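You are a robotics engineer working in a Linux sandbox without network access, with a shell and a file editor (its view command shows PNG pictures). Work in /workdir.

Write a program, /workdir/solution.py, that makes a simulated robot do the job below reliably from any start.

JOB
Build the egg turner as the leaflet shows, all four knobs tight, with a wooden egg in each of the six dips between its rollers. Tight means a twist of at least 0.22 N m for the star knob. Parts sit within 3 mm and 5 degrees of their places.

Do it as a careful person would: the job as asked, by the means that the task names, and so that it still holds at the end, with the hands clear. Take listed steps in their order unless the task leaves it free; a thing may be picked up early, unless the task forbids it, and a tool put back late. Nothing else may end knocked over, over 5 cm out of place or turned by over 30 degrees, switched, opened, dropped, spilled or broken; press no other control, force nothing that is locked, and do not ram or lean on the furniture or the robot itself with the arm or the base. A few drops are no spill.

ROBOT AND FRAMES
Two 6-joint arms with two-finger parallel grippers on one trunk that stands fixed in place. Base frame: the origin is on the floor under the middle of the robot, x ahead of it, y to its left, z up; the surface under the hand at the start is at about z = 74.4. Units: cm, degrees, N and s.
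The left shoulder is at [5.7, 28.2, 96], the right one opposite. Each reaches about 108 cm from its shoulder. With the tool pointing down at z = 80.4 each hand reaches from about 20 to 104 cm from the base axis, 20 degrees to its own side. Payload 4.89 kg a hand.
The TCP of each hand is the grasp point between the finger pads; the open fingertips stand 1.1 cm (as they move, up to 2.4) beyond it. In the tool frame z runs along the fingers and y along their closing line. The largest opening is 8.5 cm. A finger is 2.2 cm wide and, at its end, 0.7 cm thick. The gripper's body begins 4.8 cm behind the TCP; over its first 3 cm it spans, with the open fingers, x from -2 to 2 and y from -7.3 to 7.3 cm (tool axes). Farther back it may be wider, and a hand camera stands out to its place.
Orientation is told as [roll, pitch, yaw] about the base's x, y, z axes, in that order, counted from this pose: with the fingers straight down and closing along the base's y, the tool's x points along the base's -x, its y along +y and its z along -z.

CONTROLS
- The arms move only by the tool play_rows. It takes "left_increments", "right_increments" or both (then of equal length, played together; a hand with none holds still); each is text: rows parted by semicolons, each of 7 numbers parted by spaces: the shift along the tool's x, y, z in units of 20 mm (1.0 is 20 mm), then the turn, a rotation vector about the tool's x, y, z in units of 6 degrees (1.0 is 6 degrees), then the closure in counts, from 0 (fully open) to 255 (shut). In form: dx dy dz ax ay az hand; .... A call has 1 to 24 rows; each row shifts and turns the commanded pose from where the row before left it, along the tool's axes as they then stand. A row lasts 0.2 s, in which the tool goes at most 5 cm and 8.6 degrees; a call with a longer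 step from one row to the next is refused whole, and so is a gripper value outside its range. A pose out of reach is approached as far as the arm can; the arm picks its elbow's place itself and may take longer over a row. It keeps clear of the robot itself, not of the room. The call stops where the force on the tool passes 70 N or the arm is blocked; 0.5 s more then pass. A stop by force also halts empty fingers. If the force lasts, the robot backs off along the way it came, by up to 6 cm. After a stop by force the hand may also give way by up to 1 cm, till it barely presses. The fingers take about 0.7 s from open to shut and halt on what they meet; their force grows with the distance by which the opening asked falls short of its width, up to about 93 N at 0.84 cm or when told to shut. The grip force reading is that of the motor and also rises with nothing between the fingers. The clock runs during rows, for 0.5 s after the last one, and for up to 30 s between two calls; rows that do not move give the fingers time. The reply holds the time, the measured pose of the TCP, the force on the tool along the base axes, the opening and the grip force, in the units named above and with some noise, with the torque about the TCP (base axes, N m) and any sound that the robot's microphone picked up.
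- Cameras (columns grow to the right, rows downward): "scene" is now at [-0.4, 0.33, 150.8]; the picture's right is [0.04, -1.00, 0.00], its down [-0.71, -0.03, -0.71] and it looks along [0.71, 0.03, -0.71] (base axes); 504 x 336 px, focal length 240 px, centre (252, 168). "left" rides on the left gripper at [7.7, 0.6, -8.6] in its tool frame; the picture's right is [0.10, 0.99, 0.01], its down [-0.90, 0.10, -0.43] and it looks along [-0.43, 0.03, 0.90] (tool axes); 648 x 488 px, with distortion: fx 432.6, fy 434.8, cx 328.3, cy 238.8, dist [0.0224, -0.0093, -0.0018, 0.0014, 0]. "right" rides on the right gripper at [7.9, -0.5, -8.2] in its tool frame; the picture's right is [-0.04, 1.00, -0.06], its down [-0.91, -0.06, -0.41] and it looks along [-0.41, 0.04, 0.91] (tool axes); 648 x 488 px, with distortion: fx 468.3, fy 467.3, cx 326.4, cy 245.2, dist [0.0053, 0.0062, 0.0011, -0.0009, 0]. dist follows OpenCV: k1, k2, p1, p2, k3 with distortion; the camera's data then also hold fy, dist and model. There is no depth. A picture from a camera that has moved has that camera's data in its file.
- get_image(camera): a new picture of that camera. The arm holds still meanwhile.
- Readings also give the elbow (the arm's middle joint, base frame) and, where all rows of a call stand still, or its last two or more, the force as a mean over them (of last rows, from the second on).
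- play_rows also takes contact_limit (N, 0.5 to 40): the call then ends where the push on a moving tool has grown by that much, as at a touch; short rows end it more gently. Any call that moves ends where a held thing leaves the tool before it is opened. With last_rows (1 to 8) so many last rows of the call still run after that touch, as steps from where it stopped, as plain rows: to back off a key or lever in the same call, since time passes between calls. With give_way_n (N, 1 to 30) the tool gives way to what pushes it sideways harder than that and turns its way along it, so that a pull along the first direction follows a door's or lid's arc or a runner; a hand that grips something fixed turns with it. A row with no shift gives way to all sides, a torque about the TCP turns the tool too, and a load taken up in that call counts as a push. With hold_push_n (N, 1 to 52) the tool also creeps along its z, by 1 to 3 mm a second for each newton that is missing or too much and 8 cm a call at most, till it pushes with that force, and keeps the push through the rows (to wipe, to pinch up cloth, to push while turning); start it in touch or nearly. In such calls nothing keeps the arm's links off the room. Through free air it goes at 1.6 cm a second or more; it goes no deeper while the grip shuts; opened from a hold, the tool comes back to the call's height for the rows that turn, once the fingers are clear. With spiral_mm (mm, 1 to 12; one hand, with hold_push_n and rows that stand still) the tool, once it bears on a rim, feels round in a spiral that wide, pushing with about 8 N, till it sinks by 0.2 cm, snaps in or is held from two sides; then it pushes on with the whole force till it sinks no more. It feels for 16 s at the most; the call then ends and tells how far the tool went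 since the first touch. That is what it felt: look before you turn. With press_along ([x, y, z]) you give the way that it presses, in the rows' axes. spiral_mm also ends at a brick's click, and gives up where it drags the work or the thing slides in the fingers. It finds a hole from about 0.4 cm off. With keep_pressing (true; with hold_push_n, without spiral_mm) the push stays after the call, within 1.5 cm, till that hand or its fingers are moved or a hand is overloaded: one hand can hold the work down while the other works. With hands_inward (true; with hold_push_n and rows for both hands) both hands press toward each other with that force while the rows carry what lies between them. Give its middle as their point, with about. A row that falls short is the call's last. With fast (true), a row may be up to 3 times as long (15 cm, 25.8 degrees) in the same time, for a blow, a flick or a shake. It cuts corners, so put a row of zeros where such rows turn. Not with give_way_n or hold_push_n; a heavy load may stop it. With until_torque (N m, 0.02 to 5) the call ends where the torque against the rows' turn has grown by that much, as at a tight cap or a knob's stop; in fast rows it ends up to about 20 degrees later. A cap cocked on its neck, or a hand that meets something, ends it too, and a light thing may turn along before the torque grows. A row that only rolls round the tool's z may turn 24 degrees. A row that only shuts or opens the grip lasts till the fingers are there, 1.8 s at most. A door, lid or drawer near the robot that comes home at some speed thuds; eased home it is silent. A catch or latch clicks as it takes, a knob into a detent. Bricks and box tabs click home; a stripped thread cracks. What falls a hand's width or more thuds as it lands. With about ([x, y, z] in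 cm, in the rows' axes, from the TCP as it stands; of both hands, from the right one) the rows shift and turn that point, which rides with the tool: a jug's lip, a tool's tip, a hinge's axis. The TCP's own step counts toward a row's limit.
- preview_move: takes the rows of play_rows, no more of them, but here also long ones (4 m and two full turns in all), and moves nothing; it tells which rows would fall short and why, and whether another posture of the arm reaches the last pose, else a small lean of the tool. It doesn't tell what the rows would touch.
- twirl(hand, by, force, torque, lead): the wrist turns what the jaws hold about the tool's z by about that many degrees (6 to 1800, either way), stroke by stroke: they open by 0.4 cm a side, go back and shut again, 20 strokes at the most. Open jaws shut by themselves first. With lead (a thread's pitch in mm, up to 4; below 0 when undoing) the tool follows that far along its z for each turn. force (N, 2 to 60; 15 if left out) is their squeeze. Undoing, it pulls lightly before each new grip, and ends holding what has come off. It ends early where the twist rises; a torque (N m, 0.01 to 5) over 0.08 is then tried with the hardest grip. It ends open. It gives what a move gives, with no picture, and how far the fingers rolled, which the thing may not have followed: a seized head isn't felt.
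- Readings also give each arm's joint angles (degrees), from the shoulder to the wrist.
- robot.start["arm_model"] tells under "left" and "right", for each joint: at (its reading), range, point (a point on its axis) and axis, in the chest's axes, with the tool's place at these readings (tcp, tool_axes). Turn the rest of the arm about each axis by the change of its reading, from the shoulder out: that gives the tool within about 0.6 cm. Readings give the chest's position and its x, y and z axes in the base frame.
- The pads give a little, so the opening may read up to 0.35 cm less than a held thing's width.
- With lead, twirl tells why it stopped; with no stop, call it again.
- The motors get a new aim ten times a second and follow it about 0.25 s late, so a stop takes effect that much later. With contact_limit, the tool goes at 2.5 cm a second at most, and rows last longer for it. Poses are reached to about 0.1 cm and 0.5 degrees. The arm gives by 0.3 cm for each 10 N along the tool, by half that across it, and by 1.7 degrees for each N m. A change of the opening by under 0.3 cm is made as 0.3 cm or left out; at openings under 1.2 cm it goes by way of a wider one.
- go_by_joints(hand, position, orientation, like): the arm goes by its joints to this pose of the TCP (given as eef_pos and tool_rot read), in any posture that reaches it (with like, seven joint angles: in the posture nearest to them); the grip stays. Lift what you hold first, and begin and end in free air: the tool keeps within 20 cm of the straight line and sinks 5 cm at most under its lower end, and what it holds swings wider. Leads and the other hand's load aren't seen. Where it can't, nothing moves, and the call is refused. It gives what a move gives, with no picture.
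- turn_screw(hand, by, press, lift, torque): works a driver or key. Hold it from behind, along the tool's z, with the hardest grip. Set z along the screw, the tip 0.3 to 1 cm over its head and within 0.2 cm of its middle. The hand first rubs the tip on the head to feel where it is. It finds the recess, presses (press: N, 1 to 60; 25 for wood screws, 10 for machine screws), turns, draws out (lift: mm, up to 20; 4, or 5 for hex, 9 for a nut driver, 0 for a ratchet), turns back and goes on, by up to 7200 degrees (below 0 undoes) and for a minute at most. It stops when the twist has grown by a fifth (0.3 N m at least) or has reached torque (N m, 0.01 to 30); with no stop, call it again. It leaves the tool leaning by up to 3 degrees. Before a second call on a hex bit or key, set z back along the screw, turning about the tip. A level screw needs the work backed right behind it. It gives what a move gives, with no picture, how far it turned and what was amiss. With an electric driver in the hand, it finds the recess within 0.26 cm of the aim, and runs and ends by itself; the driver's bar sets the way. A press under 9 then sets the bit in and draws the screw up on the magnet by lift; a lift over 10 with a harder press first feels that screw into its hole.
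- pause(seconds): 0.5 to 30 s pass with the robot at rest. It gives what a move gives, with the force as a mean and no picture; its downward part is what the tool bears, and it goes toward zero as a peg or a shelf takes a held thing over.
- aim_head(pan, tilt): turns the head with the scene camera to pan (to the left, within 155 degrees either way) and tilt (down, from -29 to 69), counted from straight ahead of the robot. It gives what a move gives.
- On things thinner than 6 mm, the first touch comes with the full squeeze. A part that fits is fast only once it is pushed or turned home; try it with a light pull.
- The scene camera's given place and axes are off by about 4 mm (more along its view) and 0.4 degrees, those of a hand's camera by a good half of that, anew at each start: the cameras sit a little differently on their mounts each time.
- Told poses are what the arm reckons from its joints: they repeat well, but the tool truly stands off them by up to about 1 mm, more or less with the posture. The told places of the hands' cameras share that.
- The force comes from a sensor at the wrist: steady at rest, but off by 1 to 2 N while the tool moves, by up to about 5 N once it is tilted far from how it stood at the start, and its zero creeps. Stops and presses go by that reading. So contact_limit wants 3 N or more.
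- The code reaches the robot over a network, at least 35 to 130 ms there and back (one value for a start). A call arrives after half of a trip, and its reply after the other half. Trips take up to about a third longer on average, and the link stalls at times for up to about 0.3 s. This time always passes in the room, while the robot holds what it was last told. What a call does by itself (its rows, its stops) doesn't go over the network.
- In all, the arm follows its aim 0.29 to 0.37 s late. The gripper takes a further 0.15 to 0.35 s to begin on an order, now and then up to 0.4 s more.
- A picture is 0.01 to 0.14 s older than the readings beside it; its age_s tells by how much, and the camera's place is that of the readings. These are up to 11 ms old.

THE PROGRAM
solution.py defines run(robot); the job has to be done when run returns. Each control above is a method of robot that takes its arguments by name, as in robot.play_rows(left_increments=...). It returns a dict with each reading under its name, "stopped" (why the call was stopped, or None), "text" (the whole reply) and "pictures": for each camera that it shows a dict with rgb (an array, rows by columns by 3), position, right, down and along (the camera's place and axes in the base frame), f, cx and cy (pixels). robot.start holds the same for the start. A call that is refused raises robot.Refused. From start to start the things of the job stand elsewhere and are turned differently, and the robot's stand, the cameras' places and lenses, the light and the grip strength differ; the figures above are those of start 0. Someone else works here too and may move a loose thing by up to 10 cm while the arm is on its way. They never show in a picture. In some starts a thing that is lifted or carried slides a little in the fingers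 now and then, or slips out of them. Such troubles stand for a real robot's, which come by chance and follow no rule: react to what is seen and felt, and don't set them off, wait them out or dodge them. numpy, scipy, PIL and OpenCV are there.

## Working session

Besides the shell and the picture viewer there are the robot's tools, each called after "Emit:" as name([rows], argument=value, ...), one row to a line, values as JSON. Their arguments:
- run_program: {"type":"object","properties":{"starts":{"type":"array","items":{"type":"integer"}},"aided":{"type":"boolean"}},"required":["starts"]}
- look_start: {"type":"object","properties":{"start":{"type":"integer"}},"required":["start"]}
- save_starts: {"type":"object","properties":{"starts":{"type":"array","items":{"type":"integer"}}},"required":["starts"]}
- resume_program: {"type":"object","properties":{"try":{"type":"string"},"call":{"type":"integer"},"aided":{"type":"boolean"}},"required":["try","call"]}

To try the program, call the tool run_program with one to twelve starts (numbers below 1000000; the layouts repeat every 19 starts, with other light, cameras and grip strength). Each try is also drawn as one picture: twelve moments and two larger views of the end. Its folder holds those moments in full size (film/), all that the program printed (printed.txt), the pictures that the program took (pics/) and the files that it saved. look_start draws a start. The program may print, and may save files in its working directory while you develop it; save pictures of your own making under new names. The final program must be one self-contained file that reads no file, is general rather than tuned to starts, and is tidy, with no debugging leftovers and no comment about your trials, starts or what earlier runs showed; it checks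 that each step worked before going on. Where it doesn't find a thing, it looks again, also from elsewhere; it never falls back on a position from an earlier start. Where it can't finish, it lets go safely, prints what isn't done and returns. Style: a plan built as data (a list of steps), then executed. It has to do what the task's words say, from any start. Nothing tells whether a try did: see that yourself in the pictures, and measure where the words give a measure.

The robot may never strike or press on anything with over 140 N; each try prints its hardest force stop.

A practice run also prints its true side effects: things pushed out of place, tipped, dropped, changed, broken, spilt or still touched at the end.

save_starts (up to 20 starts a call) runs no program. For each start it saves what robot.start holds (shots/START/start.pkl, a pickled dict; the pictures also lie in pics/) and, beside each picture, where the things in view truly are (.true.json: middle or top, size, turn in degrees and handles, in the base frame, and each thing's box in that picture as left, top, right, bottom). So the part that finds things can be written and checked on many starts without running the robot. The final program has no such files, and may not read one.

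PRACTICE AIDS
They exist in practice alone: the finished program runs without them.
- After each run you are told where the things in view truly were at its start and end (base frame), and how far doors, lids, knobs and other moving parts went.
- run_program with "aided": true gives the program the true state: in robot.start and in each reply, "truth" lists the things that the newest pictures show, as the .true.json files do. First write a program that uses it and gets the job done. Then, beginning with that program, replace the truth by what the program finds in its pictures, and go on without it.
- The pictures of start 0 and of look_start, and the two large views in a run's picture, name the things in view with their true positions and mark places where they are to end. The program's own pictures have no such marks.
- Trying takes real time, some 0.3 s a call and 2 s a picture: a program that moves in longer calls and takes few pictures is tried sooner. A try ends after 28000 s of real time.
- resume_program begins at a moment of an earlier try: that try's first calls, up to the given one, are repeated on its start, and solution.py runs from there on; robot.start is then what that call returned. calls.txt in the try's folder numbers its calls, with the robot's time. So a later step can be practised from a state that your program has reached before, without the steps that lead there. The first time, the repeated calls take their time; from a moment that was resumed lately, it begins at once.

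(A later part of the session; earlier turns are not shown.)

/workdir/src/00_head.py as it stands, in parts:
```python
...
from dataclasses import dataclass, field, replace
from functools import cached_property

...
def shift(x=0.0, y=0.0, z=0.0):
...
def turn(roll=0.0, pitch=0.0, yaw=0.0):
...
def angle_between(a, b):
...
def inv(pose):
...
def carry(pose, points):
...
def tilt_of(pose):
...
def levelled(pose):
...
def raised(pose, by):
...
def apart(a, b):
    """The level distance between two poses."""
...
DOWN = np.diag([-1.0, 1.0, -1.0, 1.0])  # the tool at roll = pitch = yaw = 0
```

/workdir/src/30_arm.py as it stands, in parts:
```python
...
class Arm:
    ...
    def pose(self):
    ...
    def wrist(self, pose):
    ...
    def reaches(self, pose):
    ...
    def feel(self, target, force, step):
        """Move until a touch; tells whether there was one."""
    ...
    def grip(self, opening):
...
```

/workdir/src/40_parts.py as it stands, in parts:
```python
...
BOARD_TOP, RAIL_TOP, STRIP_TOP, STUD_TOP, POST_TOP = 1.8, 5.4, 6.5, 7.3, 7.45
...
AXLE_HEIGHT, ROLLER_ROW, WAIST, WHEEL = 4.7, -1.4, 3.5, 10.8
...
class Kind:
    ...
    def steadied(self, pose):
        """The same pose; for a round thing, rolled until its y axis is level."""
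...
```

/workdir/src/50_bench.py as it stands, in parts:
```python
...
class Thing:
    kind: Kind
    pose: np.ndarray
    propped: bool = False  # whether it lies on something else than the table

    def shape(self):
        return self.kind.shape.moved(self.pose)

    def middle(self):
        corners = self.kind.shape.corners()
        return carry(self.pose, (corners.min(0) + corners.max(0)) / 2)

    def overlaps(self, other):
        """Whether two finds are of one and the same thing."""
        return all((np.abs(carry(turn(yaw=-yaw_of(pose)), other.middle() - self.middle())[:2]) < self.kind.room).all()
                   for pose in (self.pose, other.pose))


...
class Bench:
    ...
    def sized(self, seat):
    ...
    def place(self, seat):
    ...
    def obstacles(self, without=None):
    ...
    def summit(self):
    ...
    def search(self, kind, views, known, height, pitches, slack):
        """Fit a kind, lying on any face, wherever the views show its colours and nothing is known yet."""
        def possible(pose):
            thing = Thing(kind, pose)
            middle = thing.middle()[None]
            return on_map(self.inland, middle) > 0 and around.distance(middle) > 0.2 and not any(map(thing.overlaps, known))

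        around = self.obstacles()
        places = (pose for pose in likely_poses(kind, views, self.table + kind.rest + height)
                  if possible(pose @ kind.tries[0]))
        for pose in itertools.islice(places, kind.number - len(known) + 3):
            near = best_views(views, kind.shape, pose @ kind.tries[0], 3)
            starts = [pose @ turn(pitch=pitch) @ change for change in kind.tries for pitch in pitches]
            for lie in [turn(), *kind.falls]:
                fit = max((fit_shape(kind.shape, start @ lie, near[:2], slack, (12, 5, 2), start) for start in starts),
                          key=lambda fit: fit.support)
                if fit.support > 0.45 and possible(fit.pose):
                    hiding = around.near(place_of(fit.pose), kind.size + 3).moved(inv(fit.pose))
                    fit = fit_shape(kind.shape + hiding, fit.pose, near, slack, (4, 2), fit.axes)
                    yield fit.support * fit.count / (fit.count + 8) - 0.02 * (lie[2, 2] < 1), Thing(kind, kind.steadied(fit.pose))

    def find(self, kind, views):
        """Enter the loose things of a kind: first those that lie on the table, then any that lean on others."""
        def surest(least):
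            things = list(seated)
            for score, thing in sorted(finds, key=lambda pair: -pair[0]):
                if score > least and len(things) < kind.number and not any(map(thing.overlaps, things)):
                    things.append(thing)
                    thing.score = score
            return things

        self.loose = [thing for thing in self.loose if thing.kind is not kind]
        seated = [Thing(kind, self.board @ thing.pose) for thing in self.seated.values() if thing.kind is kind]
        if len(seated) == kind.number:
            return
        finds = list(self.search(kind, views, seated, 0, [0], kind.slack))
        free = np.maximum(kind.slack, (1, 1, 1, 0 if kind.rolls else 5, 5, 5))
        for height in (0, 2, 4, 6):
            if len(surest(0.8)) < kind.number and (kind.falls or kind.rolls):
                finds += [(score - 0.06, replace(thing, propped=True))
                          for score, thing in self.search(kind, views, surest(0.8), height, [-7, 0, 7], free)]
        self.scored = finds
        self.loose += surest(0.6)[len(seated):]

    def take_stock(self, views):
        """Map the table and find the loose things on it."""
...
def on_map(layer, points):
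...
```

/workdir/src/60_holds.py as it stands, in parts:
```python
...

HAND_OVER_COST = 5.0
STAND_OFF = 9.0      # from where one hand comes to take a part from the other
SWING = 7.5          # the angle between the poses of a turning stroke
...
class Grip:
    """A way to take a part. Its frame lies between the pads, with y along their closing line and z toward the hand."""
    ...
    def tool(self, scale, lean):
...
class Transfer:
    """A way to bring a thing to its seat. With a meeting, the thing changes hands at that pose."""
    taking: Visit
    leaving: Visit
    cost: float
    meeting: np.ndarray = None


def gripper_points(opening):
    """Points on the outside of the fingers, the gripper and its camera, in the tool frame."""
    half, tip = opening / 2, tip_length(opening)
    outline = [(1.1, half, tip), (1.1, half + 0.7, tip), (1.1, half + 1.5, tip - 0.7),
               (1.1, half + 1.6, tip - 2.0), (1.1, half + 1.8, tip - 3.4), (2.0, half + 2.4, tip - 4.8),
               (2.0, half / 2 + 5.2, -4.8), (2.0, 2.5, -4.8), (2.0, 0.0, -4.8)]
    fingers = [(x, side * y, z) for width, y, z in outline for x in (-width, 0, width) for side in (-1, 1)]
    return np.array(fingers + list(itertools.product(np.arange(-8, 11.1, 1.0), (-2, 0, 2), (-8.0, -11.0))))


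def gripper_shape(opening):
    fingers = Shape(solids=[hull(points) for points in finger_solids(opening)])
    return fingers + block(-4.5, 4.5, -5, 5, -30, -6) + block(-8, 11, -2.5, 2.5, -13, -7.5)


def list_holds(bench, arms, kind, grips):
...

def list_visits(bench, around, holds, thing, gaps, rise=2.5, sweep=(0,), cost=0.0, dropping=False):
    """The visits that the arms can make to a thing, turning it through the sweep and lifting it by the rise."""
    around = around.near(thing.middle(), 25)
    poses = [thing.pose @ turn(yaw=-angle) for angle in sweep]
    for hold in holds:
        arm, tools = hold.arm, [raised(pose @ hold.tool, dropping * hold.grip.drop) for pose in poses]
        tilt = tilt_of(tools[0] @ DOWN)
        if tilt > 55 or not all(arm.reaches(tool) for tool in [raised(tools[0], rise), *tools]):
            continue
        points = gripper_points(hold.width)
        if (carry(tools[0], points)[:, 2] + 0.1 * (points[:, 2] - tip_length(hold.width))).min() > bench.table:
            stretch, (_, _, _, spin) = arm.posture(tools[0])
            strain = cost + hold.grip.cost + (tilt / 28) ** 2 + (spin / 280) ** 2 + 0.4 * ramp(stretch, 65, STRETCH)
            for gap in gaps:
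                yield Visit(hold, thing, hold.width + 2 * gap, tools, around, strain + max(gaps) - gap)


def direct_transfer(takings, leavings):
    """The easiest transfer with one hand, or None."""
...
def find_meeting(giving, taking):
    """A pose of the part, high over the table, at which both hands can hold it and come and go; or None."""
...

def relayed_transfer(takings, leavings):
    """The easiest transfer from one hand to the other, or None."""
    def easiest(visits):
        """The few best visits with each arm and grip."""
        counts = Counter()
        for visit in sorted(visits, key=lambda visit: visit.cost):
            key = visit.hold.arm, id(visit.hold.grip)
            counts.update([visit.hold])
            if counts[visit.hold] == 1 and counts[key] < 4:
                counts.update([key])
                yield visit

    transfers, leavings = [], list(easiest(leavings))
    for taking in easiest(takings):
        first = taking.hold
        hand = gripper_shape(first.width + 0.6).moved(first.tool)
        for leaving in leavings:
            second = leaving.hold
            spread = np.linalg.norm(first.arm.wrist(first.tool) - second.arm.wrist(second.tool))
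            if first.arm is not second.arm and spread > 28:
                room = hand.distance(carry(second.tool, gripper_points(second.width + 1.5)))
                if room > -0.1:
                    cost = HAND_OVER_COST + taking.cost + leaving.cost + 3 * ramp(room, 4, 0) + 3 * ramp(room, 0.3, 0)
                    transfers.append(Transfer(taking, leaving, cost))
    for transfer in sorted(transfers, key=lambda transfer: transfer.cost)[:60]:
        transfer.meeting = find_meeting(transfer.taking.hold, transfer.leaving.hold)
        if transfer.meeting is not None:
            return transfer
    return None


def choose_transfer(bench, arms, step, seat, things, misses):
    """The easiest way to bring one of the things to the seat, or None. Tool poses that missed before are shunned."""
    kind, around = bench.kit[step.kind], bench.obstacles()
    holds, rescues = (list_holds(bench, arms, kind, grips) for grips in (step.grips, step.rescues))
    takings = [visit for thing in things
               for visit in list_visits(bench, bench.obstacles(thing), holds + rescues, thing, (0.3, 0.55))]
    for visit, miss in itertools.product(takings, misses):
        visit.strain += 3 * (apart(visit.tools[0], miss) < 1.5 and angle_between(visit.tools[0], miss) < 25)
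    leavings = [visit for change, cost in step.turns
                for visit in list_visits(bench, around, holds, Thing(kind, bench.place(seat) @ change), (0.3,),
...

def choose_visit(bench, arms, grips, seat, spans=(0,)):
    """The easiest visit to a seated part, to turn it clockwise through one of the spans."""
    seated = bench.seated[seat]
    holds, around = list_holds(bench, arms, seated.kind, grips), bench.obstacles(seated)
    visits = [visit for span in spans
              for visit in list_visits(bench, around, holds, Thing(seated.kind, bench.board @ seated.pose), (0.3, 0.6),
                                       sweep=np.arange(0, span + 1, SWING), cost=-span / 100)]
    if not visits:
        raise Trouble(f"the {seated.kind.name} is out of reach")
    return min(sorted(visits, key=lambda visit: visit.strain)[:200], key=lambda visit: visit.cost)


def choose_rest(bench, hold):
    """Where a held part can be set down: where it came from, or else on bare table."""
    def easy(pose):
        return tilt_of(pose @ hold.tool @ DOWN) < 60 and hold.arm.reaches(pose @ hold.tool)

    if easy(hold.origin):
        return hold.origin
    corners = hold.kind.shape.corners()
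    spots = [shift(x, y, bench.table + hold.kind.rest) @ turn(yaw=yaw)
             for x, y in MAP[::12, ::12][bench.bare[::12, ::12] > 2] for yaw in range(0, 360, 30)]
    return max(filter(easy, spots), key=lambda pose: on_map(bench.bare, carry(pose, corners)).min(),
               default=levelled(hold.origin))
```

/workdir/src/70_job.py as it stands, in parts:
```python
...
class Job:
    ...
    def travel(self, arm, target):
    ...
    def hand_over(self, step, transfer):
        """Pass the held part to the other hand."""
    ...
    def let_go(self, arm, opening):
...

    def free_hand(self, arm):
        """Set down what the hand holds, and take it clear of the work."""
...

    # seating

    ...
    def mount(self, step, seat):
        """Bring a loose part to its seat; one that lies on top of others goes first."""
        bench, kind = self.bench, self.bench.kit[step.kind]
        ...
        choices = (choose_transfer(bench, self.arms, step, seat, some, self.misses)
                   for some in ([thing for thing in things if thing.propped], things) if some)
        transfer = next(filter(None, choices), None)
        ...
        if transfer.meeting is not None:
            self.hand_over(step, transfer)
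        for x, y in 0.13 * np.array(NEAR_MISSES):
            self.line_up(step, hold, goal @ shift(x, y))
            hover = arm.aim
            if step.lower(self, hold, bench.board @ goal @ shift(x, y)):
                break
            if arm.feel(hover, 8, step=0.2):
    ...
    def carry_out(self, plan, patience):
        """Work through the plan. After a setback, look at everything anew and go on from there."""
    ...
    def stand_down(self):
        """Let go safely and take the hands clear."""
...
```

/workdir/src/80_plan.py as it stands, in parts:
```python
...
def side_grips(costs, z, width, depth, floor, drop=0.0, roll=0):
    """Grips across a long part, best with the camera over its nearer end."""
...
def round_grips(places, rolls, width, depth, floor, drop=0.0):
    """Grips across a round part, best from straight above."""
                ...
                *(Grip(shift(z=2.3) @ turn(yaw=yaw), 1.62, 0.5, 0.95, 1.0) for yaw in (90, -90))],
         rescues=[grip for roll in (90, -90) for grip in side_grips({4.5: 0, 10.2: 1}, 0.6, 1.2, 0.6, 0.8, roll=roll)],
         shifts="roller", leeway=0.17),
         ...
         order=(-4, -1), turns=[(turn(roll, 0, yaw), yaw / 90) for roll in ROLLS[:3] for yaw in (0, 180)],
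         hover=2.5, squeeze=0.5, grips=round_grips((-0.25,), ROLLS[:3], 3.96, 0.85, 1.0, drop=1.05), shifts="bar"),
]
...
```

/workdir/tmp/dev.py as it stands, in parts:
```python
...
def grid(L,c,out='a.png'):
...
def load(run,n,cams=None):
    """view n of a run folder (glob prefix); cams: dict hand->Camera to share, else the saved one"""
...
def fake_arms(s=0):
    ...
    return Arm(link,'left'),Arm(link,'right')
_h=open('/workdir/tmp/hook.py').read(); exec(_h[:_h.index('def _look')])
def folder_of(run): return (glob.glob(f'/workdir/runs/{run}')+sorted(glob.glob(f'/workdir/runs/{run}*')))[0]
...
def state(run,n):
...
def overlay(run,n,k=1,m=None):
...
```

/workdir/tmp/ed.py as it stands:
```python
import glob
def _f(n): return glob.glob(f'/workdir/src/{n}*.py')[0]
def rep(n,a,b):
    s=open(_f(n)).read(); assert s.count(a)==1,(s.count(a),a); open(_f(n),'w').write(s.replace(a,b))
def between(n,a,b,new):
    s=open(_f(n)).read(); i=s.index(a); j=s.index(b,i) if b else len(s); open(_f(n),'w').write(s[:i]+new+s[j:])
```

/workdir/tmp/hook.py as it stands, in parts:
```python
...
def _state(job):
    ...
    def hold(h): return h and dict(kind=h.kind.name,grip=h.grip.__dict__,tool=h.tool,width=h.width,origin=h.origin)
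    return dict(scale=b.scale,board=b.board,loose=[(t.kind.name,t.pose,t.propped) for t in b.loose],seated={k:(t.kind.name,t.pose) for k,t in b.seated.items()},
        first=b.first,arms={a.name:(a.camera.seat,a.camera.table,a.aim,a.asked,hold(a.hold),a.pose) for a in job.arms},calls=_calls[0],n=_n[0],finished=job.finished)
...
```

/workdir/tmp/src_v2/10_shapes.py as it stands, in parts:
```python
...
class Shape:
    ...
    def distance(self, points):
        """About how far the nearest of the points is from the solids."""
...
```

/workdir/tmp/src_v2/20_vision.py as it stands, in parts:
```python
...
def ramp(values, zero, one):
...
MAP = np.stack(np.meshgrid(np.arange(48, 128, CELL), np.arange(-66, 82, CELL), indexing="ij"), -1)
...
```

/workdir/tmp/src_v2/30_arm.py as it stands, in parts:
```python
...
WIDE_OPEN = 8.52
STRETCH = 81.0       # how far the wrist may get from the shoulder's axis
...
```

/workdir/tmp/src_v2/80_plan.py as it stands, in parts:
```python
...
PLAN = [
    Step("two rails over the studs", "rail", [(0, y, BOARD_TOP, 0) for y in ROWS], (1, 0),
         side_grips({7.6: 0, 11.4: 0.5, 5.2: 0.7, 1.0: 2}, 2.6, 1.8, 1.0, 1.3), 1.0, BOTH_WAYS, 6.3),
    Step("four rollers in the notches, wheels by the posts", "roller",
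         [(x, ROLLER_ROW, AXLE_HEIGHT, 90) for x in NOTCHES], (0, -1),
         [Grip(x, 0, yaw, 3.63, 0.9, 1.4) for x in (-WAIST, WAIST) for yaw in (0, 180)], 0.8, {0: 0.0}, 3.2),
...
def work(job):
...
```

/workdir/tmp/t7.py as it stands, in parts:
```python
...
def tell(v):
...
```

```bash
cd /workdir && python3 - <<'EOF'
exec(open('/workdir/tmp/ed.py').read())
rep('00','from functools import cached_property','from functools import cached_property, lru_cache')
rep('60','def gripper_points(opening):','@lru_cache\ndef gripper_points(opening):')
rep('60','def gripper_shape(opening):','@lru_cache\ndef gripper_shape(opening):')
rep('60','''HAND_OVER_COST = 5.0
''','''DETOUR = 5.0         # what it costs to pass a part to the other hand, or to set it down on the way
''')
rep('60','''    """A way to bring a thing to its seat. With a meeting, the thing changes hands at that pose."""
    taking: Visit
    leaving: Visit
    cost: float
    meeting: np.ndarray = None
''','''    """A way to move a thing."""
    taking: Visit
    leaving: Visit
    cost: float
    meeting: np.ndarray = None  # the pose at which the thing changes hands, if it does
    staged: bool = False        # whether it is only set down, to be taken anew
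''')
between('60','def relayed_transfer','def choose_visit','''def relayed_transfer(takings, leavings):
    """The easiest transfer from one hand to the other, or None."""
    def best_of_each_hold(visits):
        likely = sorted(visits, key=lambda visit: visit.strain)[:1500]
        return {visit.hold: visit for visit in sorted(likely, key=lambda visit: -visit.cost)}.values()

    transfers = []
    for taking, leaving in itertools.product(best_of_each_hold(takings), best_of_each_hold(leavings)):
        first, second = taking.hold, leaving.hold
        facing = -first.tool[:3, 2] @ second.tool[:3, 2]
        if (first.arm is not second.arm and facing < 0.93
                and np.linalg.norm(first.arm.wrist(first.tool) - second.arm.wrist(second.tool)) > 28):
            transfers.append(Transfer(taking, leaving, DETOUR + taking.cost + leaving.cost + 2 * ramp(facing, 0.7, 0.93)))
    transfers = sorted(transfers, key=lambda transfer: transfer.cost)[:3000]
    for transfer in transfers:
        first, second = transfer.taking.hold, transfer.leaving.hold
        points = carry(inv(first.tool) @ second.tool, gripper_points(second.width + 1.5))
        room = gripper_shape(first.width + 0.6).distance(points)
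        transfer.cost += 3 * ramp(room, 4, 0) + 3 * ramp(room, 0.3, 0) if room > -0.1 else np.inf
    for transfer in sorted(transfers, key=lambda transfer: transfer.cost)[:40]:
        if transfer.cost < np.inf:
            transfer.meeting = find_meeting(transfer.taking.hold, transfer.leaving.hold)
            if transfer.meeting is not None:
                return transfer
    return None


def easiest(*transfers):
    return min(filter(None, transfers), key=lambda transfer: transfer.cost, default=None)


def free_spots(bench, kind):
    """Poses at which a thing could be set down, those nearest to the robot's middle first."""
    points = kind.shape.edges[::10, :3]
    spots = [shift(x, y, bench.table + kind.rest) @ turn(yaw=yaw)
             for x, y in MAP[::12, ::12][bench.bare[::12, ::12] > 2.5] for yaw in range(0, 360, 45)]
    spots = [spot for spot in spots if on_map(bench.bare, carry(spot, points)).min() > 1.5]
    if len(bench.seated) < 2:
        spots += [bench.place((0, ROLLER_ROW, BOARD_TOP, yaw)) for yaw in (0, 180)]
    return sorted(spots, key=lambda spot: spot[0, 3] + abs(spot[1, 3]))


def choose_transfer(bench, arms, step, seat, things, misses):
    """The easiest way to bring one of the things to the seat, or None. Tool poses that missed before are shunned."""
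    def takings_of(thing):
        return list(list_visits(bench, bench.obstacles(thing), holds + rescues, thing, (0.3, 0.55)))

    def any_transfer(ends):
        direct = direct_transfer(takings, ends)
        return direct if direct and direct.cost < DETOUR else easiest(direct, relayed_transfer(takings, ends))

    kind, around = bench.kit[step.kind], bench.obstacles()
    holds, rescues = (list_holds(bench, arms, kind, grips) for grips in (step.grips, step.rescues))
    takings = sum(map(takings_of, things), [])
    for visit, miss in itertools.product(takings, misses):
        visit.strain += 3 * (apart(visit.tools[0], miss) < 1.5 and angle_between(visit.tools[0], miss) < 25)
    leavings = [visit for change, cost in step.turns
                for visit in list_visits(bench, around, holds, Thing(kind, bench.place(seat) @ change), (0.3,),
                                         step.hover * bench.scale, step.sweep, cost, seating=True)]
    best = any_transfer(leavings)
    if kind.rolls or best and best.cost < DETOUR + 2:
        return best
    stops = []
    for spot in free_spots(bench, kind)[:16]:
        onward = direct_transfer(takings_of(Thing(kind, spot)), leavings)
        if onward and onward.cost < DETOUR:
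            stops += list_visits(bench, around, holds, Thing(kind, spot, fallen=True), (0.3,), cost=onward.cost + 2)
    staged = any_transfer(stops)
    return easiest(best, staged and replace(staged, staged=True))


''')
between('60','def choose_rest',None,'''def choose_rest(bench, hold):
    """Where a held part can be set down: where it came from, or else on a free spot."""
    return next((spot for spot in [hold.origin, *free_spots(bench, hold.kind)]
                 if tilt_of(spot @ hold.tool @ DOWN) < 60 and hold.arm.reaches(spot @ hold.tool)), levelled(hold.origin))
''')
rep('60','cost=0.0, dropping=False):','cost=0.0, seating=False):')
rep('60','dropping * hold.grip.drop','seating * hold.grip.drop')
rep('60','''            strain = cost + hold.grip.cost + (tilt / 28) ** 2 + (spin / 280) ** 2 + 0.4 * ramp(stretch, 65, STRETCH)
''','''            strain = (cost + hold.grip.cost + (tilt / 28) ** 2 + seating * 6 * ramp(tilt, 34, 48)
                      + (spin / 280) ** 2 + 0.4 * ramp(stretch, 65, STRETCH))
''')
rep('50','propped: bool = False  # whether it lies on something else than the table','fallen: bool = False  # whether it lies on another face, or on something else than the table')
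rep('50','replace(thing, propped=True)','replace(thing, fallen=True)')
rep('50','''                    yield fit.support * fit.count / (fit.count + 8) - 0.02 * (lie[2, 2] < 1), Thing(kind, kind.steadied(fit.pose))''',
'''                    thing = Thing(kind, kind.steadied(fit.pose), fallen=lie[2, 2] < 1)
                    yield fit.support * fit.count / (fit.count + 8) - 0.02 * thing.fallen, thing''')
rep('70','t.propped','t.fallen')
rep('70','if thing.propped]','if thing.fallen]')
rep('70','one that lies on top of others goes first','one that has fallen goes first')
rep('70','''            self.hand_over(step, transfer)
''','''            self.hand_over(step, transfer)
        if transfer.staged:
            self.set_down(arm, transfer.leaving.thing.pose)
            bench.loose.append(transfer.leaving.thing)
            return
''')
between('70','    def free_hand','    # seating','''    def set_down(self, arm, spot):
        hold = arm.hold
        self.travel(arm, raised(spot @ hold.tool, 4))
        arm.feel(raised(spot @ hold.tool, -0.6), 5, step=0.2)
        self.let_go(arm, hold.width + 0.7)

    def free_hand(self, arm):
        """Set down what the hand holds, and take it clear of the work."""
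        if arm.hold:
            self.set_down(arm, choose_rest(self.bench, arm.hold))
        elif arm.asked < WIDE_OPEN and arm.aim[2, 3] < self.bench.summit() + 8:
            self.let_go(arm, arm.opening + 0.8)
        arm.asked = WIDE_OPEN

''')
rep('80','for roll in (90, -90) for grip in side_grips({4.5','for roll in (90, -90, 180) for grip in side_grips({4.5')
rep('80','''hover=2.5, squeeze=0.5, grips=round_grips((-0.25,), ROLLS[:3], 3.96, 0.85, 1.0, drop=1.05), shifts="bar"),''',
'''hover=2.5, squeeze=0.5, shifts="bar",
         grips=[*round_grips((-0.25,), ROLLS[:3], 3.96, 0.85, 1.0, drop=1.05),
                *(Grip(turn(yaw=yaw), 5.28, 0.85, 1.0, 3.0, drop=0.5) for yaw in (90, -90))]),''')
s=open('/workdir/tmp/hook.py').read().replace('t.propped','t.fallen'); open('/workdir/tmp/hook.py','w').write(s)
EOF
ls runs/022_start2/ck*; cat > tmp/t13.py <<'EOF'
exec(open('/workdir/tmp/t12.py').read())
for s in map(int,sys.argv[1].split(',')):
    b=state(f'022_start{s}','ck36'); arms=fake_arms(s); L=[Thing(b.kit[k],b.kit[k].steadied(p)) for k,p in pickle.load(open(f'/workdir/tmp/fall{s}_1.pkl','rb'))]
    for i,step in enumerate(PLAN):
        b.loose=[t for t in L if t.kind.name not in [x.kind for x in PLAN[:i]]]
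        seats=sorted(step.seats, key=lambda seat: b.place(seat)[:2, 3] @ step.order)
        for t in b.loose:
            if t.kind.name==step.kind and tilt_of(t.pose)>9:
                out=[]
                for seat in list(dict.fromkeys([seats[0],seats[-1],*seats[2:3]])):
                    t0=time.time(); h=choose_transfer(b,arms,step,seat,[t],[])
                    out+=['|',h and '%.1f '%h.cost+tell(h.taking)+'>'+tell(h.leaving)+' STAGED'*h.staged,'%.0fs'%(time.time()-t0)]
                print(s,t.kind.name,'%.0f'%tilt_of(t.pose),*out,flush=True)
        for seat in seats: b.seated[seat]=Thing(b.kit[step.kind],b.sized(seat))
EOF
export OMP_NUM_THREADS=1 OPENBLAS_NUM_THREADS=1; (python3 tmp/t13.py 1,2,3 > tmp/o1 2>&1 ) & timeout 560 python3 tmp/t13.py 5,7,11 > tmp/o2 2>&1; cat tmp/o1 tmp/o2
```

```text
runs/022_start2/ck124.pkl
runs/022_start2/ck194.pkl
runs/022_start2/ck36.pkl
1 rail 11 | 0.4 L8/11>L8/0 0s | 11.4 L11/21>R1/36 3s
1 knob 90 | 12.5 R0/0>L0/18 4s | 10.5 R0/0>L0/0 9s | 11.8 L0/0>R0/6 5s
1 knob 90 | 10.7 R0/42>L0/18 4s | 10.0 R0/42>L0/0 8s | 10.4 L0/42>R0/6 5s
1 knob 80 | 8.4 R0/51>R0/36 STAGED 4s | 6.2 R0/51>R0/36 6s | 6.4 R0/51>R0/36 2s
1 bar 144 | 13.3 L4/51>R0/30 3s
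1 egg 17 | 2.4 L0/5>L0/12 0s | 2.4 L0/5>L0/12 0s | 2.5 L0/5>L0/12 0s
2 rail 90 | 5.8 L0/0>R11/0 2s | 9.9 L6/0>R8/12 STAGED 2s
2 knob 90 | 13.7 R0/0>L0/0 5s | 12.3 R0/0>L0/0 9s | 17.6 R0/0>L0/0 STAGED 4s
2 knob 87 | 13.7 R0/31>L0/0 5s | 12.3 R0/31>L0/0 9s | 17.6 R0/31>L0/0 STAGED 5s
2 knob 101 | 16.3 R0/50>L0/18 6s | 16.3 R0/50>L0/18 10s | 21.7 R0/50>L0/18 STAGED 4s
2 egg 10 | 3.8 L0/10>L0/0 0s | 3.8 R0/10>R0/0 0s | 5.2 L0/22>L0/12 1s
2 egg 10 | 3.3 L0/10>L0/0 0s | 3.3 L0/10>L0/0 0s | 4.4 L0/2>L0/12 0s
3 rail 95 | 5.9 L6/5>R11/0 2s | 9.8 L6/5>R8/6 STAGED 2s
3 rail 90 | 5.7 L6/0>R11/0 2s | 9.7 L6/0>R8/6 STAGED 2s
3 knob 90 | 10.8 R0/42>L0/18 5s | 10.4 R0/42>L0/0 7s | 15.4 R0/42>L0/0 STAGED 4s
3 knob 167 | 9.4 R0/31>L0/18 5s | 9.3 R0/31>L0/6 7s | 14.3 R0/31>L0/0 STAGED 4s
5 rail 90 | 9.5 L12/30>R11/0 5s | 13.9 L12/30>R11/0 STAGED 4s
5 rail 88 | 5.5 L6/2>R8/0 2s | 9.6 L6/2>R8/0 STAGED 4s
5 knob 90 | 10.2 R0/42>L0/6 5s | 10.2 R0/42>L0/6 9s | 12.0 L0/0>R0/18 4s
5 knob 180 | 10.2 R0/0>L0/30 7s | 10.2 R0/0>L0/30 10s | 10.8 L0/36>R0/18 6s
5 knob 72 | 9.8 R0/36>R0/36 STAGED 4s | 7.5 R0/42>R0/30 8s | 7.7 R0/42>R0/30 4s
5 knob 90 | 13.9 R0/42>L0/6 5s | 13.5 L0/42>R0/0 9s | 14.3 L0/42>R0/18 4s
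5 bar 100 | 8.7 L10/10>R0/30 3s
5 egg 9 | 14.7 L0/11>L0/6 1s | 12.9 R0/15>R0/4 2s | 15.0 R0/9>R0/16 1s
5 egg 10 | 14.7 L0/12>L0/10 1s | 13.0 R0/12>R0/6 2s | 15.2 R0/10>R0/16 2s
7 rail 90 | 5.8 L6/6>R11/0 2s | 24.2 L6/6>R11/30 3s
7 rail 180 | 7.1 L0/24>R11/24 5s | 24.5 L0/18>R11/30 4s
7 knob 180 | 10.4 R0/0>L0/30 7s | 10.1 R0/0>L0/30 10s | 10.6 L0/24>R0/30 8s
7 knob 180 | 10.4 R0/0>L0/30 6s | 10.1 L0/30>R0/12 14s | 10.3 L0/24>R0/30 7s
7 knob 90 | 11.5 R0/42>L0/30 5s | 10.1 R0/42>L0/0 9s | 11.3 L0/42>R0/24 6s
7 knob 69 | 7.9 L0/40>L0/30 5s | 6.4 R0/31>R0/48 STAGED 8s | 7.6 R0/40>R0/30 5s
7 bar 98 | 7.5 L10/12>R0/6 5s
7 egg 12 | 2.8 L0/12>L0/0 0s | 2.8 L0/12>L0/0 0s | 3.0 L0/0>L0/12 0s
7 egg 10 | 4.0 L0/10>L0/0 0s | 4.0 R0/10>R0/0 1s | 4.7 R0/4>R0/6 0s
11 rail 90 | 5.2 L6/0>R8/0 2s | 8.5 L0/0>R11/30 3s
11 rail 90 | 6.6 L6/18>R8/0 1s | 8.0 R12/12>L11/0 3s
11 strip 16 | 3.7 L6/35>L6/30 0s | 12.6 L6/40>L6/36 2s
11 knob 180 | 10.1 R0/0>L0/30 7s | 10.1 R0/0>L0/30 8s | 10.5 L0/24>R0/18 6s
11 knob 90 | 10.1 R0/42>L0/0 5s | 10.1 R0/42>L0/0 7s | 12.1 L0/0>R0/18 4s
11 knob 85 | 8.5 R0/52>R0/42 STAGED 5s | 8.2 R0/54>R0/36 7s | 8.3 R0/54>R0/36 4s
```

```bash
cd /workdir && python3 - <<'EOF'
exec(open('/workdir/tmp/ed.py').read())
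rep('60','if onward and onward.cost < DETOUR:','if onward and onward.cost < DETOUR + 1:')
EOF
ls runs/022_start3/ck*; grep CHECK runs/022_start3/printed.txt; cat > tmp/x3.py <<'EOF'
def run(robot):
    job=resumed(robot); job.take_stock(PLAN[0]); job.carry_out(PLAN[:1],2); job.stand_down()
EOF
./mk.py --ck 'runs/022_start3/ck1[0-4]*.pkl' tmp/x3.py
```

```text
runs/022_start3/ck123.pkl
runs/022_start3/ck196.pkl
runs/022_start3/ck36.pkl
c36 v13 == CHECKPOINT surveyed clock 71.40
c123 v33 == CHECKPOINT dropped clock 223.00
c196 v51 == CHECKPOINT dropped clock 335.50
```

Emit:
resume_program(try="022_start3", call=123, aided=true)

```text
start 3: the program ran to its end; ended at 223 s after 0 calls; force stops 0; side effects: turner roller3 on the floor; picture: runs/024_start3/film.png
truly, at the start (base frame, cm): turner base board middle [85.2, 6.9, 77.6], turned 97.0 degrees; notched rail middle [90.6, 48.6, 75.5], turned 174.0 degrees; blue keeper strip middle [84.1, 40.4, 74.2], turned 6.0 degrees; notched rail middle [83.8, 58.9, 75.5], turned 179.0 degrees; blue keeper strip middle [80.1, 35.8, 74.2], turned 7.0 degrees; red push bar middle [85.0, 27.3, 75.3], turned 5.0 degrees; beech roller middle [89.1, -17.9, 76.6], turned -102.0 degrees; beech roller middle [87.7, -24.7, 76.6], turned -102.0 degrees; beech roller middle [86.3, -31.4, 76.6], turned -102.0 degrees; beech roller middle [84.9, -38.2, 76.6], turned -102.0 degrees; white wooden egg middle [65.5, 26.2, 76.3], turned -64.0 degrees; white wooden egg middle [65.8, 19.4, 76.3], turned 86.0 degrees; white wooden egg middle [66.1, 12.7, 76.3], turned -96.0 degrees; white wooden egg middle [66.3, 6.1, 76.3], turned 107.0 degrees; white wooden egg middle [66.6, -0.6, 76.3], turned -84.0 degrees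; white wooden egg middle [66.2, -7.4, 76.3], turned 112.0 degrees
truly, at the end (base frame, cm): turner base board middle [85.2, 6.9, 77.6], turned 97.0 degrees; notched rail middle [90.6, 48.6, 75.5], turned 174.0 degrees; blue keeper strip middle [84.1, 40.7, 74.2], turned 7.0 degrees; notched rail middle [84.1, 66.9, 74.6], turned -177.0 degrees; blue keeper strip middle [80.6, 35.4, 74.2], turned 13.0 degrees; red push bar middle [85.0, 27.3, 75.3], turned 5.0 degrees; beech roller middle [89.1, -17.9, 76.6], turned -102.0 degrees; beech roller middle [87.7, -24.7, 76.6], turned -102.0 degrees; beech roller middle [86.4, -31.4, 76.6], turned -103.0 degrees; beech roller middle [83.1, -93.0, 2.0], turned 147.0 degrees; white wooden egg middle [65.5, 26.2, 76.3], turned -63.0 degrees; white wooden egg middle [69.9, 18.6, 76.9], turned 157.0 degrees; white wooden egg middle [65.9, 12.7, 76.3], turned -96.0 degrees; white wooden egg middle [66.3, 6.0, 76.3], turned 107.0 degrees; white wooden egg middle [66.6, -0.7, 76.3], turned -84.0 degrees; white wooden egg middle [66.2, -7.4, 76.3], turned 112.0 degrees
```

```bash
cd /workdir; cut -c1-260 runs/024*/printed.txt | grep -v '^ *$'
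```

```text
CRASH Traceback (most recent call last):
  File "solution.py", line 1820, in run
    try: f(robot)
         ~^^^^^^^
  File "solution.py", line 1832, in run
    job=resumed(robot); job.take_stock(PLAN[0]); job.carry_out(PLAN[:1],2); job.stand_down()
                        ~~~~~~~~~~~~~~^^^^^^^^^
  File "solution.py", line 1813, in g
    checkpoint(name+' '+(a[0].kind if a else '')); return f(self,*a)
    ~~~~~~~~~~^^^^^^^^^^^^^^^^^^^^^^^^^^^^^^^^^^^
  File "solution.py", line 1809, in checkpoint
    _pk.dump(s,open('ck%d.pkl'%_calls[0],'wb')); note('== CHECKPOINT',text,'clock',_job[0].link.reply['clock'],_tm.strftime('%H:%M'))
                                                                                   ^^^^^^^^^^^^
AttributeError: 'Job' object has no attribute 'link'
```

```bash
cd /workdir && sed -i "s/_job\[0\].link.reply/_job[0].arms[0].link.reply/" tmp/hook.py && ./mk.py --ck 'runs/022_start3/ck123.pkl' tmp/x3.py; python3 -m pyflakes solution.py 2>&1 | head
```

```text
python3.13: No module named pyflakes
```

Emit:
resume_program(try="022_start3", call=123, aided=true)

```text
start 3: the program ran to its end; ended at 575 s after 180 calls; force stops 0; side effects: turner roller3 on the floor; picture: runs/025_start3/film.png
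truly, at the start (base frame, cm): turner base board middle [85.2, 6.9, 77.6], turned 97.0 degrees; notched rail middle [90.6, 48.6, 75.5], turned 174.0 degrees; blue keeper strip middle [84.1, 40.4, 74.2], turned 6.0 degrees; notched rail middle [83.8, 58.9, 75.5], turned 179.0 degrees; blue keeper strip middle [80.1, 35.8, 74.2], turned 7.0 degrees; red push bar middle [85.0, 27.3, 75.3], turned 5.0 degrees; beech roller middle [89.1, -17.9, 76.6], turned -102.0 degrees; beech roller middle [87.7, -24.7, 76.6], turned -102.0 degrees; beech roller middle [86.3, -31.4, 76.6], turned -102.0 degrees; beech roller middle [84.9, -38.2, 76.6], turned -102.0 degrees; white wooden egg middle [65.5, 26.2, 76.3], turned -64.0 degrees; white wooden egg middle [65.8, 19.4, 76.3], turned 86.0 degrees; white wooden egg middle [66.1, 12.7, 76.3], turned -96.0 degrees; white wooden egg middle [66.3, 6.1, 76.3], turned 107.0 degrees; white wooden egg middle [66.6, -0.6, 76.3], turned -84.0 degrees; white wooden egg middle [66.2, -7.4, 76.3], turned 112.0 degrees
truly, at the end (base frame, cm): turner base board middle [85.1, 6.9, 77.6], turned 97.0 degrees; notched rail middle [95.4, 8.2, 77.5], turned 97.0 degrees; blue keeper strip middle [84.1, 40.7, 74.2], turned 7.0 degrees; notched rail middle [77.6, 6.0, 77.5], turned 97.0 degrees; blue keeper strip middle [80.6, 35.4, 74.2], turned 13.0 degrees; red push bar middle [85.0, 27.3, 75.3], turned 5.0 degrees; beech roller middle [89.1, -17.9, 76.6], turned -102.0 degrees; beech roller middle [87.7, -24.7, 76.6], turned -102.0 degrees; beech roller middle [86.4, -31.4, 76.6], turned -103.0 degrees; beech roller middle [83.1, -93.0, 2.0], turned 147.0 degrees; white wooden egg middle [65.5, 26.2, 76.3], turned -63.0 degrees; white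 wooden egg middle [69.6, 19.1, 76.9], turned 168.0 degrees; white wooden egg middle [65.9, 12.7, 76.3], turned -96.0 degrees; white wooden egg middle [66.3, 6.0, 76.3], turned 107.0 degrees; white wooden egg middle [66.6, -0.7, 76.3], turned -84.0 degrees; white wooden egg middle [66.2, -7.4, 76.3], turned 112.0 degrees
```

```bash
cd /workdir; cut -c1-260 runs/025*/printed.txt | grep -v '^ *$'
```

```text
c123 v33 == CHECKPOINT take_stock rail clock 223.00 11:51
c140 v41 board 0.97 0.95 965 <0.02 -0.01 0.00 | 0.00 0.00 -0.05>
c146 v44 board 0.96 0.95 1177 <0.01 0.00 0.00 | 0.00 0.00 0.04>
c146 v44    seat rail [0 6.90] False 0.11 686 <-0.00 0.03 -0.00 | 0.00 0.00 -179.93>
c146 v44    seat rail [0 -9.70] False 0.00 325 <-0.04 0.08 -0.00 | 0.00 0.00 0.18>
c152 v47 stock [[rail 0.96 False <90.59 48.70 73.63 | 0.00 0.00 173.67>] [rail 0.89 True <83.93 68.94 74.65 | 90.00 0.00 3.03>]] 20
c152 v47 == CHECKPOINT mount rail clock 294.90 11:53
c152 v47 hold rail [0 6.90 1.80 0] right <12.34 0.00 4.20 | 0.00 0.00 180.00> 5.74 <56.54 3.56 109.75 | 60.00 0.00 -60.00>
c154 v48 follow rail 0.99 148 <0.04 0.00 0.02 | 0.00 -0.04 -0.00>
c156 v49 follow rail 0.86 85 <0.01 0.00 0.04 | 0.00 -0.11 -0.00>
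c159 v49 width 3.89 3.90
c166 v49 width 1.96 1.95
c172 v50 in hand 0.92 180 <-0.14 -0.10 0.01 | 0.00 3.12 -0.00>
c173 v51 in hand 0.37 56 <-0.10 0.01 -0.00 | -0.00 0.00 -0.00>
c173 v51 board 0.98 0.94 164 <0.03 0.05 0.00 | 0.00 0.00 -0.02>
c175 v52 in hand 0.37 56 <-0.13 0.01 -0.00 | 0.00 0.00 0.00>
c177 v52 lowered True 5.93
c178 v52 lowered True 5.89
c181 v53 in hand 0.81 179 <-0.12 -0.08 -0.05 | 0.00 -0.46 0.00>
c182 v54 in hand 0.26 56 <-0.12 -0.00 -0.00 | 0.00 0.00 0.00>
c182 v54 board 0.98 0.95 193 <0.02 0.00 0.00 | 0.00 0.00 0.01>
c184 v55 in hand 0.39 56 <-0.16 0.02 -0.00 | -0.00 0.00 -0.00>
c186 v55 lowered True 5.98
c187 v55 lowered True 5.98
c190 v56 in hand 0.84 179 <-0.14 -0.10 -0.03 | -0.00 0.05 -0.00>
c191 v57 in hand 0.33 56 <-0.16 0.01 -0.00 | -0.00 0.00 -0.00>
c191 v57 board 0.98 0.94 186 <-0.00 -0.00 0.00 | 0.00 0.00 0.00>
c193 v58 in hand 0.34 57 <-0.05 0.03 0.00 | -0.00 0.00 -0.00>
c195 v58 lowered True 5.93
c196 v58 lowered True 5.78
c199 v59 in hand 0.80 179 <-0.13 -0.09 -0.02 | 0.00 -0.21 -0.00>
c200 v60 in hand 0.34 56 <-0.07 0.01 -0.00 | -0.00 0.00 -0.00>
c200 v60 board 0.98 0.96 198 <-0.02 -0.02 0.00 | 0.00 0.00 -0.02>
c202 v61 in hand 0.34 56 <-0.12 0.02 -0.00 | 0.00 0.00 -0.00>
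c204 v61 lowered True 5.97
c205 v61 lowered True 5.97
c208 v62 in hand 0.83 179 <-0.13 -0.10 -0.05 | 0.00 -0.10 -0.00>
c209 v63 in hand 0.34 56 <-0.09 0.01 -0.00 | 0.00 0.00 -0.00>
c209 v63 board 0.98 0.95 185 <0.03 0.00 0.00 | 0.00 0.00 0.01>
c211 v64 in hand 0.35 56 <-0.03 0.01 0.00 | 0.00 0.00 -0.00>
c213 v64 lowered True 5.98
c214 v64 lowered True 5.97
c217 v65 in hand 0.84 178 <-0.13 -0.10 -0.05 | -0.00 -0.09 0.00>
c218 v66 in hand 0.36 56 <-0.12 0.01 -0.00 | 0.00 0.00 0.00>
c218 v66 board 0.98 0.95 187 <-0.02 -0.01 0.00 | 0.00 0.00 0.00>
c220 v67 in hand 0.34 56 <-0.06 0.02 -0.00 | 0.00 0.00 -0.00>
c222 v67 lowered True 5.96
c223 v67 lowered True 5.96
Setback: the rail does not go into its seat.
c224 v67 == CHECKPOINT take_stock rail clock 400.00 11:55
c246 v75 board 0.95 0.93 966 <-0.05 -0.00 0.00 | 0.00 0.00 -0.03>
c252 v78 board 0.94 0.93 1174 <0.00 -0.03 0.00 | 0.00 0.00 0.03>
c252 v78    seat rail [0 6.90] False 0.12 686 <0.02 0.05 -0.00 | 0.00 0.00 -0.21>
c252 v78    seat rail [0 -9.70] False 0.03 326 <-0.34 -0.47 0.00 | 0.00 0.00 178.91>
c258 v81 stock [[rail 0.96 False <90.61 48.71 73.65 | 0.00 0.00 173.66>] [rail 0.87 True <86.68 7.49 75.60 | -0.11 0.06 96.84>]] 20
c258 v81 == CHECKPOINT mount rail clock 478.70 11:57
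c258 v81 hold rail [0 6.90 1.80 0] left <12.34 0.00 4.20 | 0.00 0.00 180.00> 1.31 None
c260 v82 follow rail 0.96 152 <-0.05 0.00 -0.00 | -0.00 -0.00 0.05>
c262 v83 follow rail 0.89 98 <-0.03 -0.01 0.00 | -0.00 -0.00 0.00>
c265 v83 width 1.96 1.95
c268 v84 in hand 0.76 179 <0.06 -0.03 -0.11 | -0.00 0.22 0.00>
c269 v85 in hand 0.87 58 <-0.09 0.01 -0.01 | -0.00 0.00 0.00>
c269 v85 board 0.94 0.93 152 <-0.04 -0.00 0.00 | 0.00 0.00 -0.04>
c271 v86 in hand 0.89 58 <0.07 0.00 -0.00 | 0.00 0.00 0.00>
c274 v86 lowered True 0.06
c275 v86 draw 0.50 0.37
c280 v87 board 0.93 0.90 382 <0.01 -0.17 0.00 | 0.00 0.00 0.17>
c280 v87    seat rail [0 6.90] True 0.87 234 <0.04 0.09 0.00 | 0.00 0.00 0.08>
c280 v87 == CHECKPOINT mount rail clock 531.50 11:58
c280 v87 hold rail [0 -9.70 1.80 0] left <12.49 -0.00 4.20 | 0.00 -6.00 180.00> 1.72 None
c282 v88 follow rail 0.98 171 <0.03 0.04 0.00 | 0.00 0.00 0.00>
c284 v89 follow rail 0.96 102 <-0.01 0.01 0.00 | 0.00 0.00 -0.00>
c287 v89 width 1.96 1.95
c291 v90 in hand 0.82 183 <-0.05 0.06 -0.06 | -0.00 -0.02 -0.00>
c292 v91 in hand 0.85 56 <-0.19 0.00 -0.01 | -0.00 0.00 -0.00>
c292 v91 board 0.97 0.99 143 <-0.03 0.02 0.00 | 0.00 0.00 0.04>
c294 v92 in hand 0.86 56 <0.08 -0.02 -0.00 | -0.00 0.00 0.00>
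c297 v92 lowered False 0.03
c302 v93 board 0.92 0.88 282 <0.05 -0.02 0.00 | 0.00 0.00 0.00>
c302 v93    seat rail [0 6.90] True 0.86 233 <0.04 0.10 -0.00 | 0.00 0.00 0.03>
c302 v93    seat rail [0 -9.70] True 0.93 183 <0.03 0.03 0.00 | 0.00 0.00 -0.07>
c302 v93 == CHECKPOINT stand_down  clock 571.50 11:58
```

```bash
cd /workdir && python3 - <<'EOF'
exec(open('/workdir/tmp/dev.py').read())
grid([overlay('025',n,1.5) for n in (53,55,86,93)],2)
EOF
```

```text
(no output)
```

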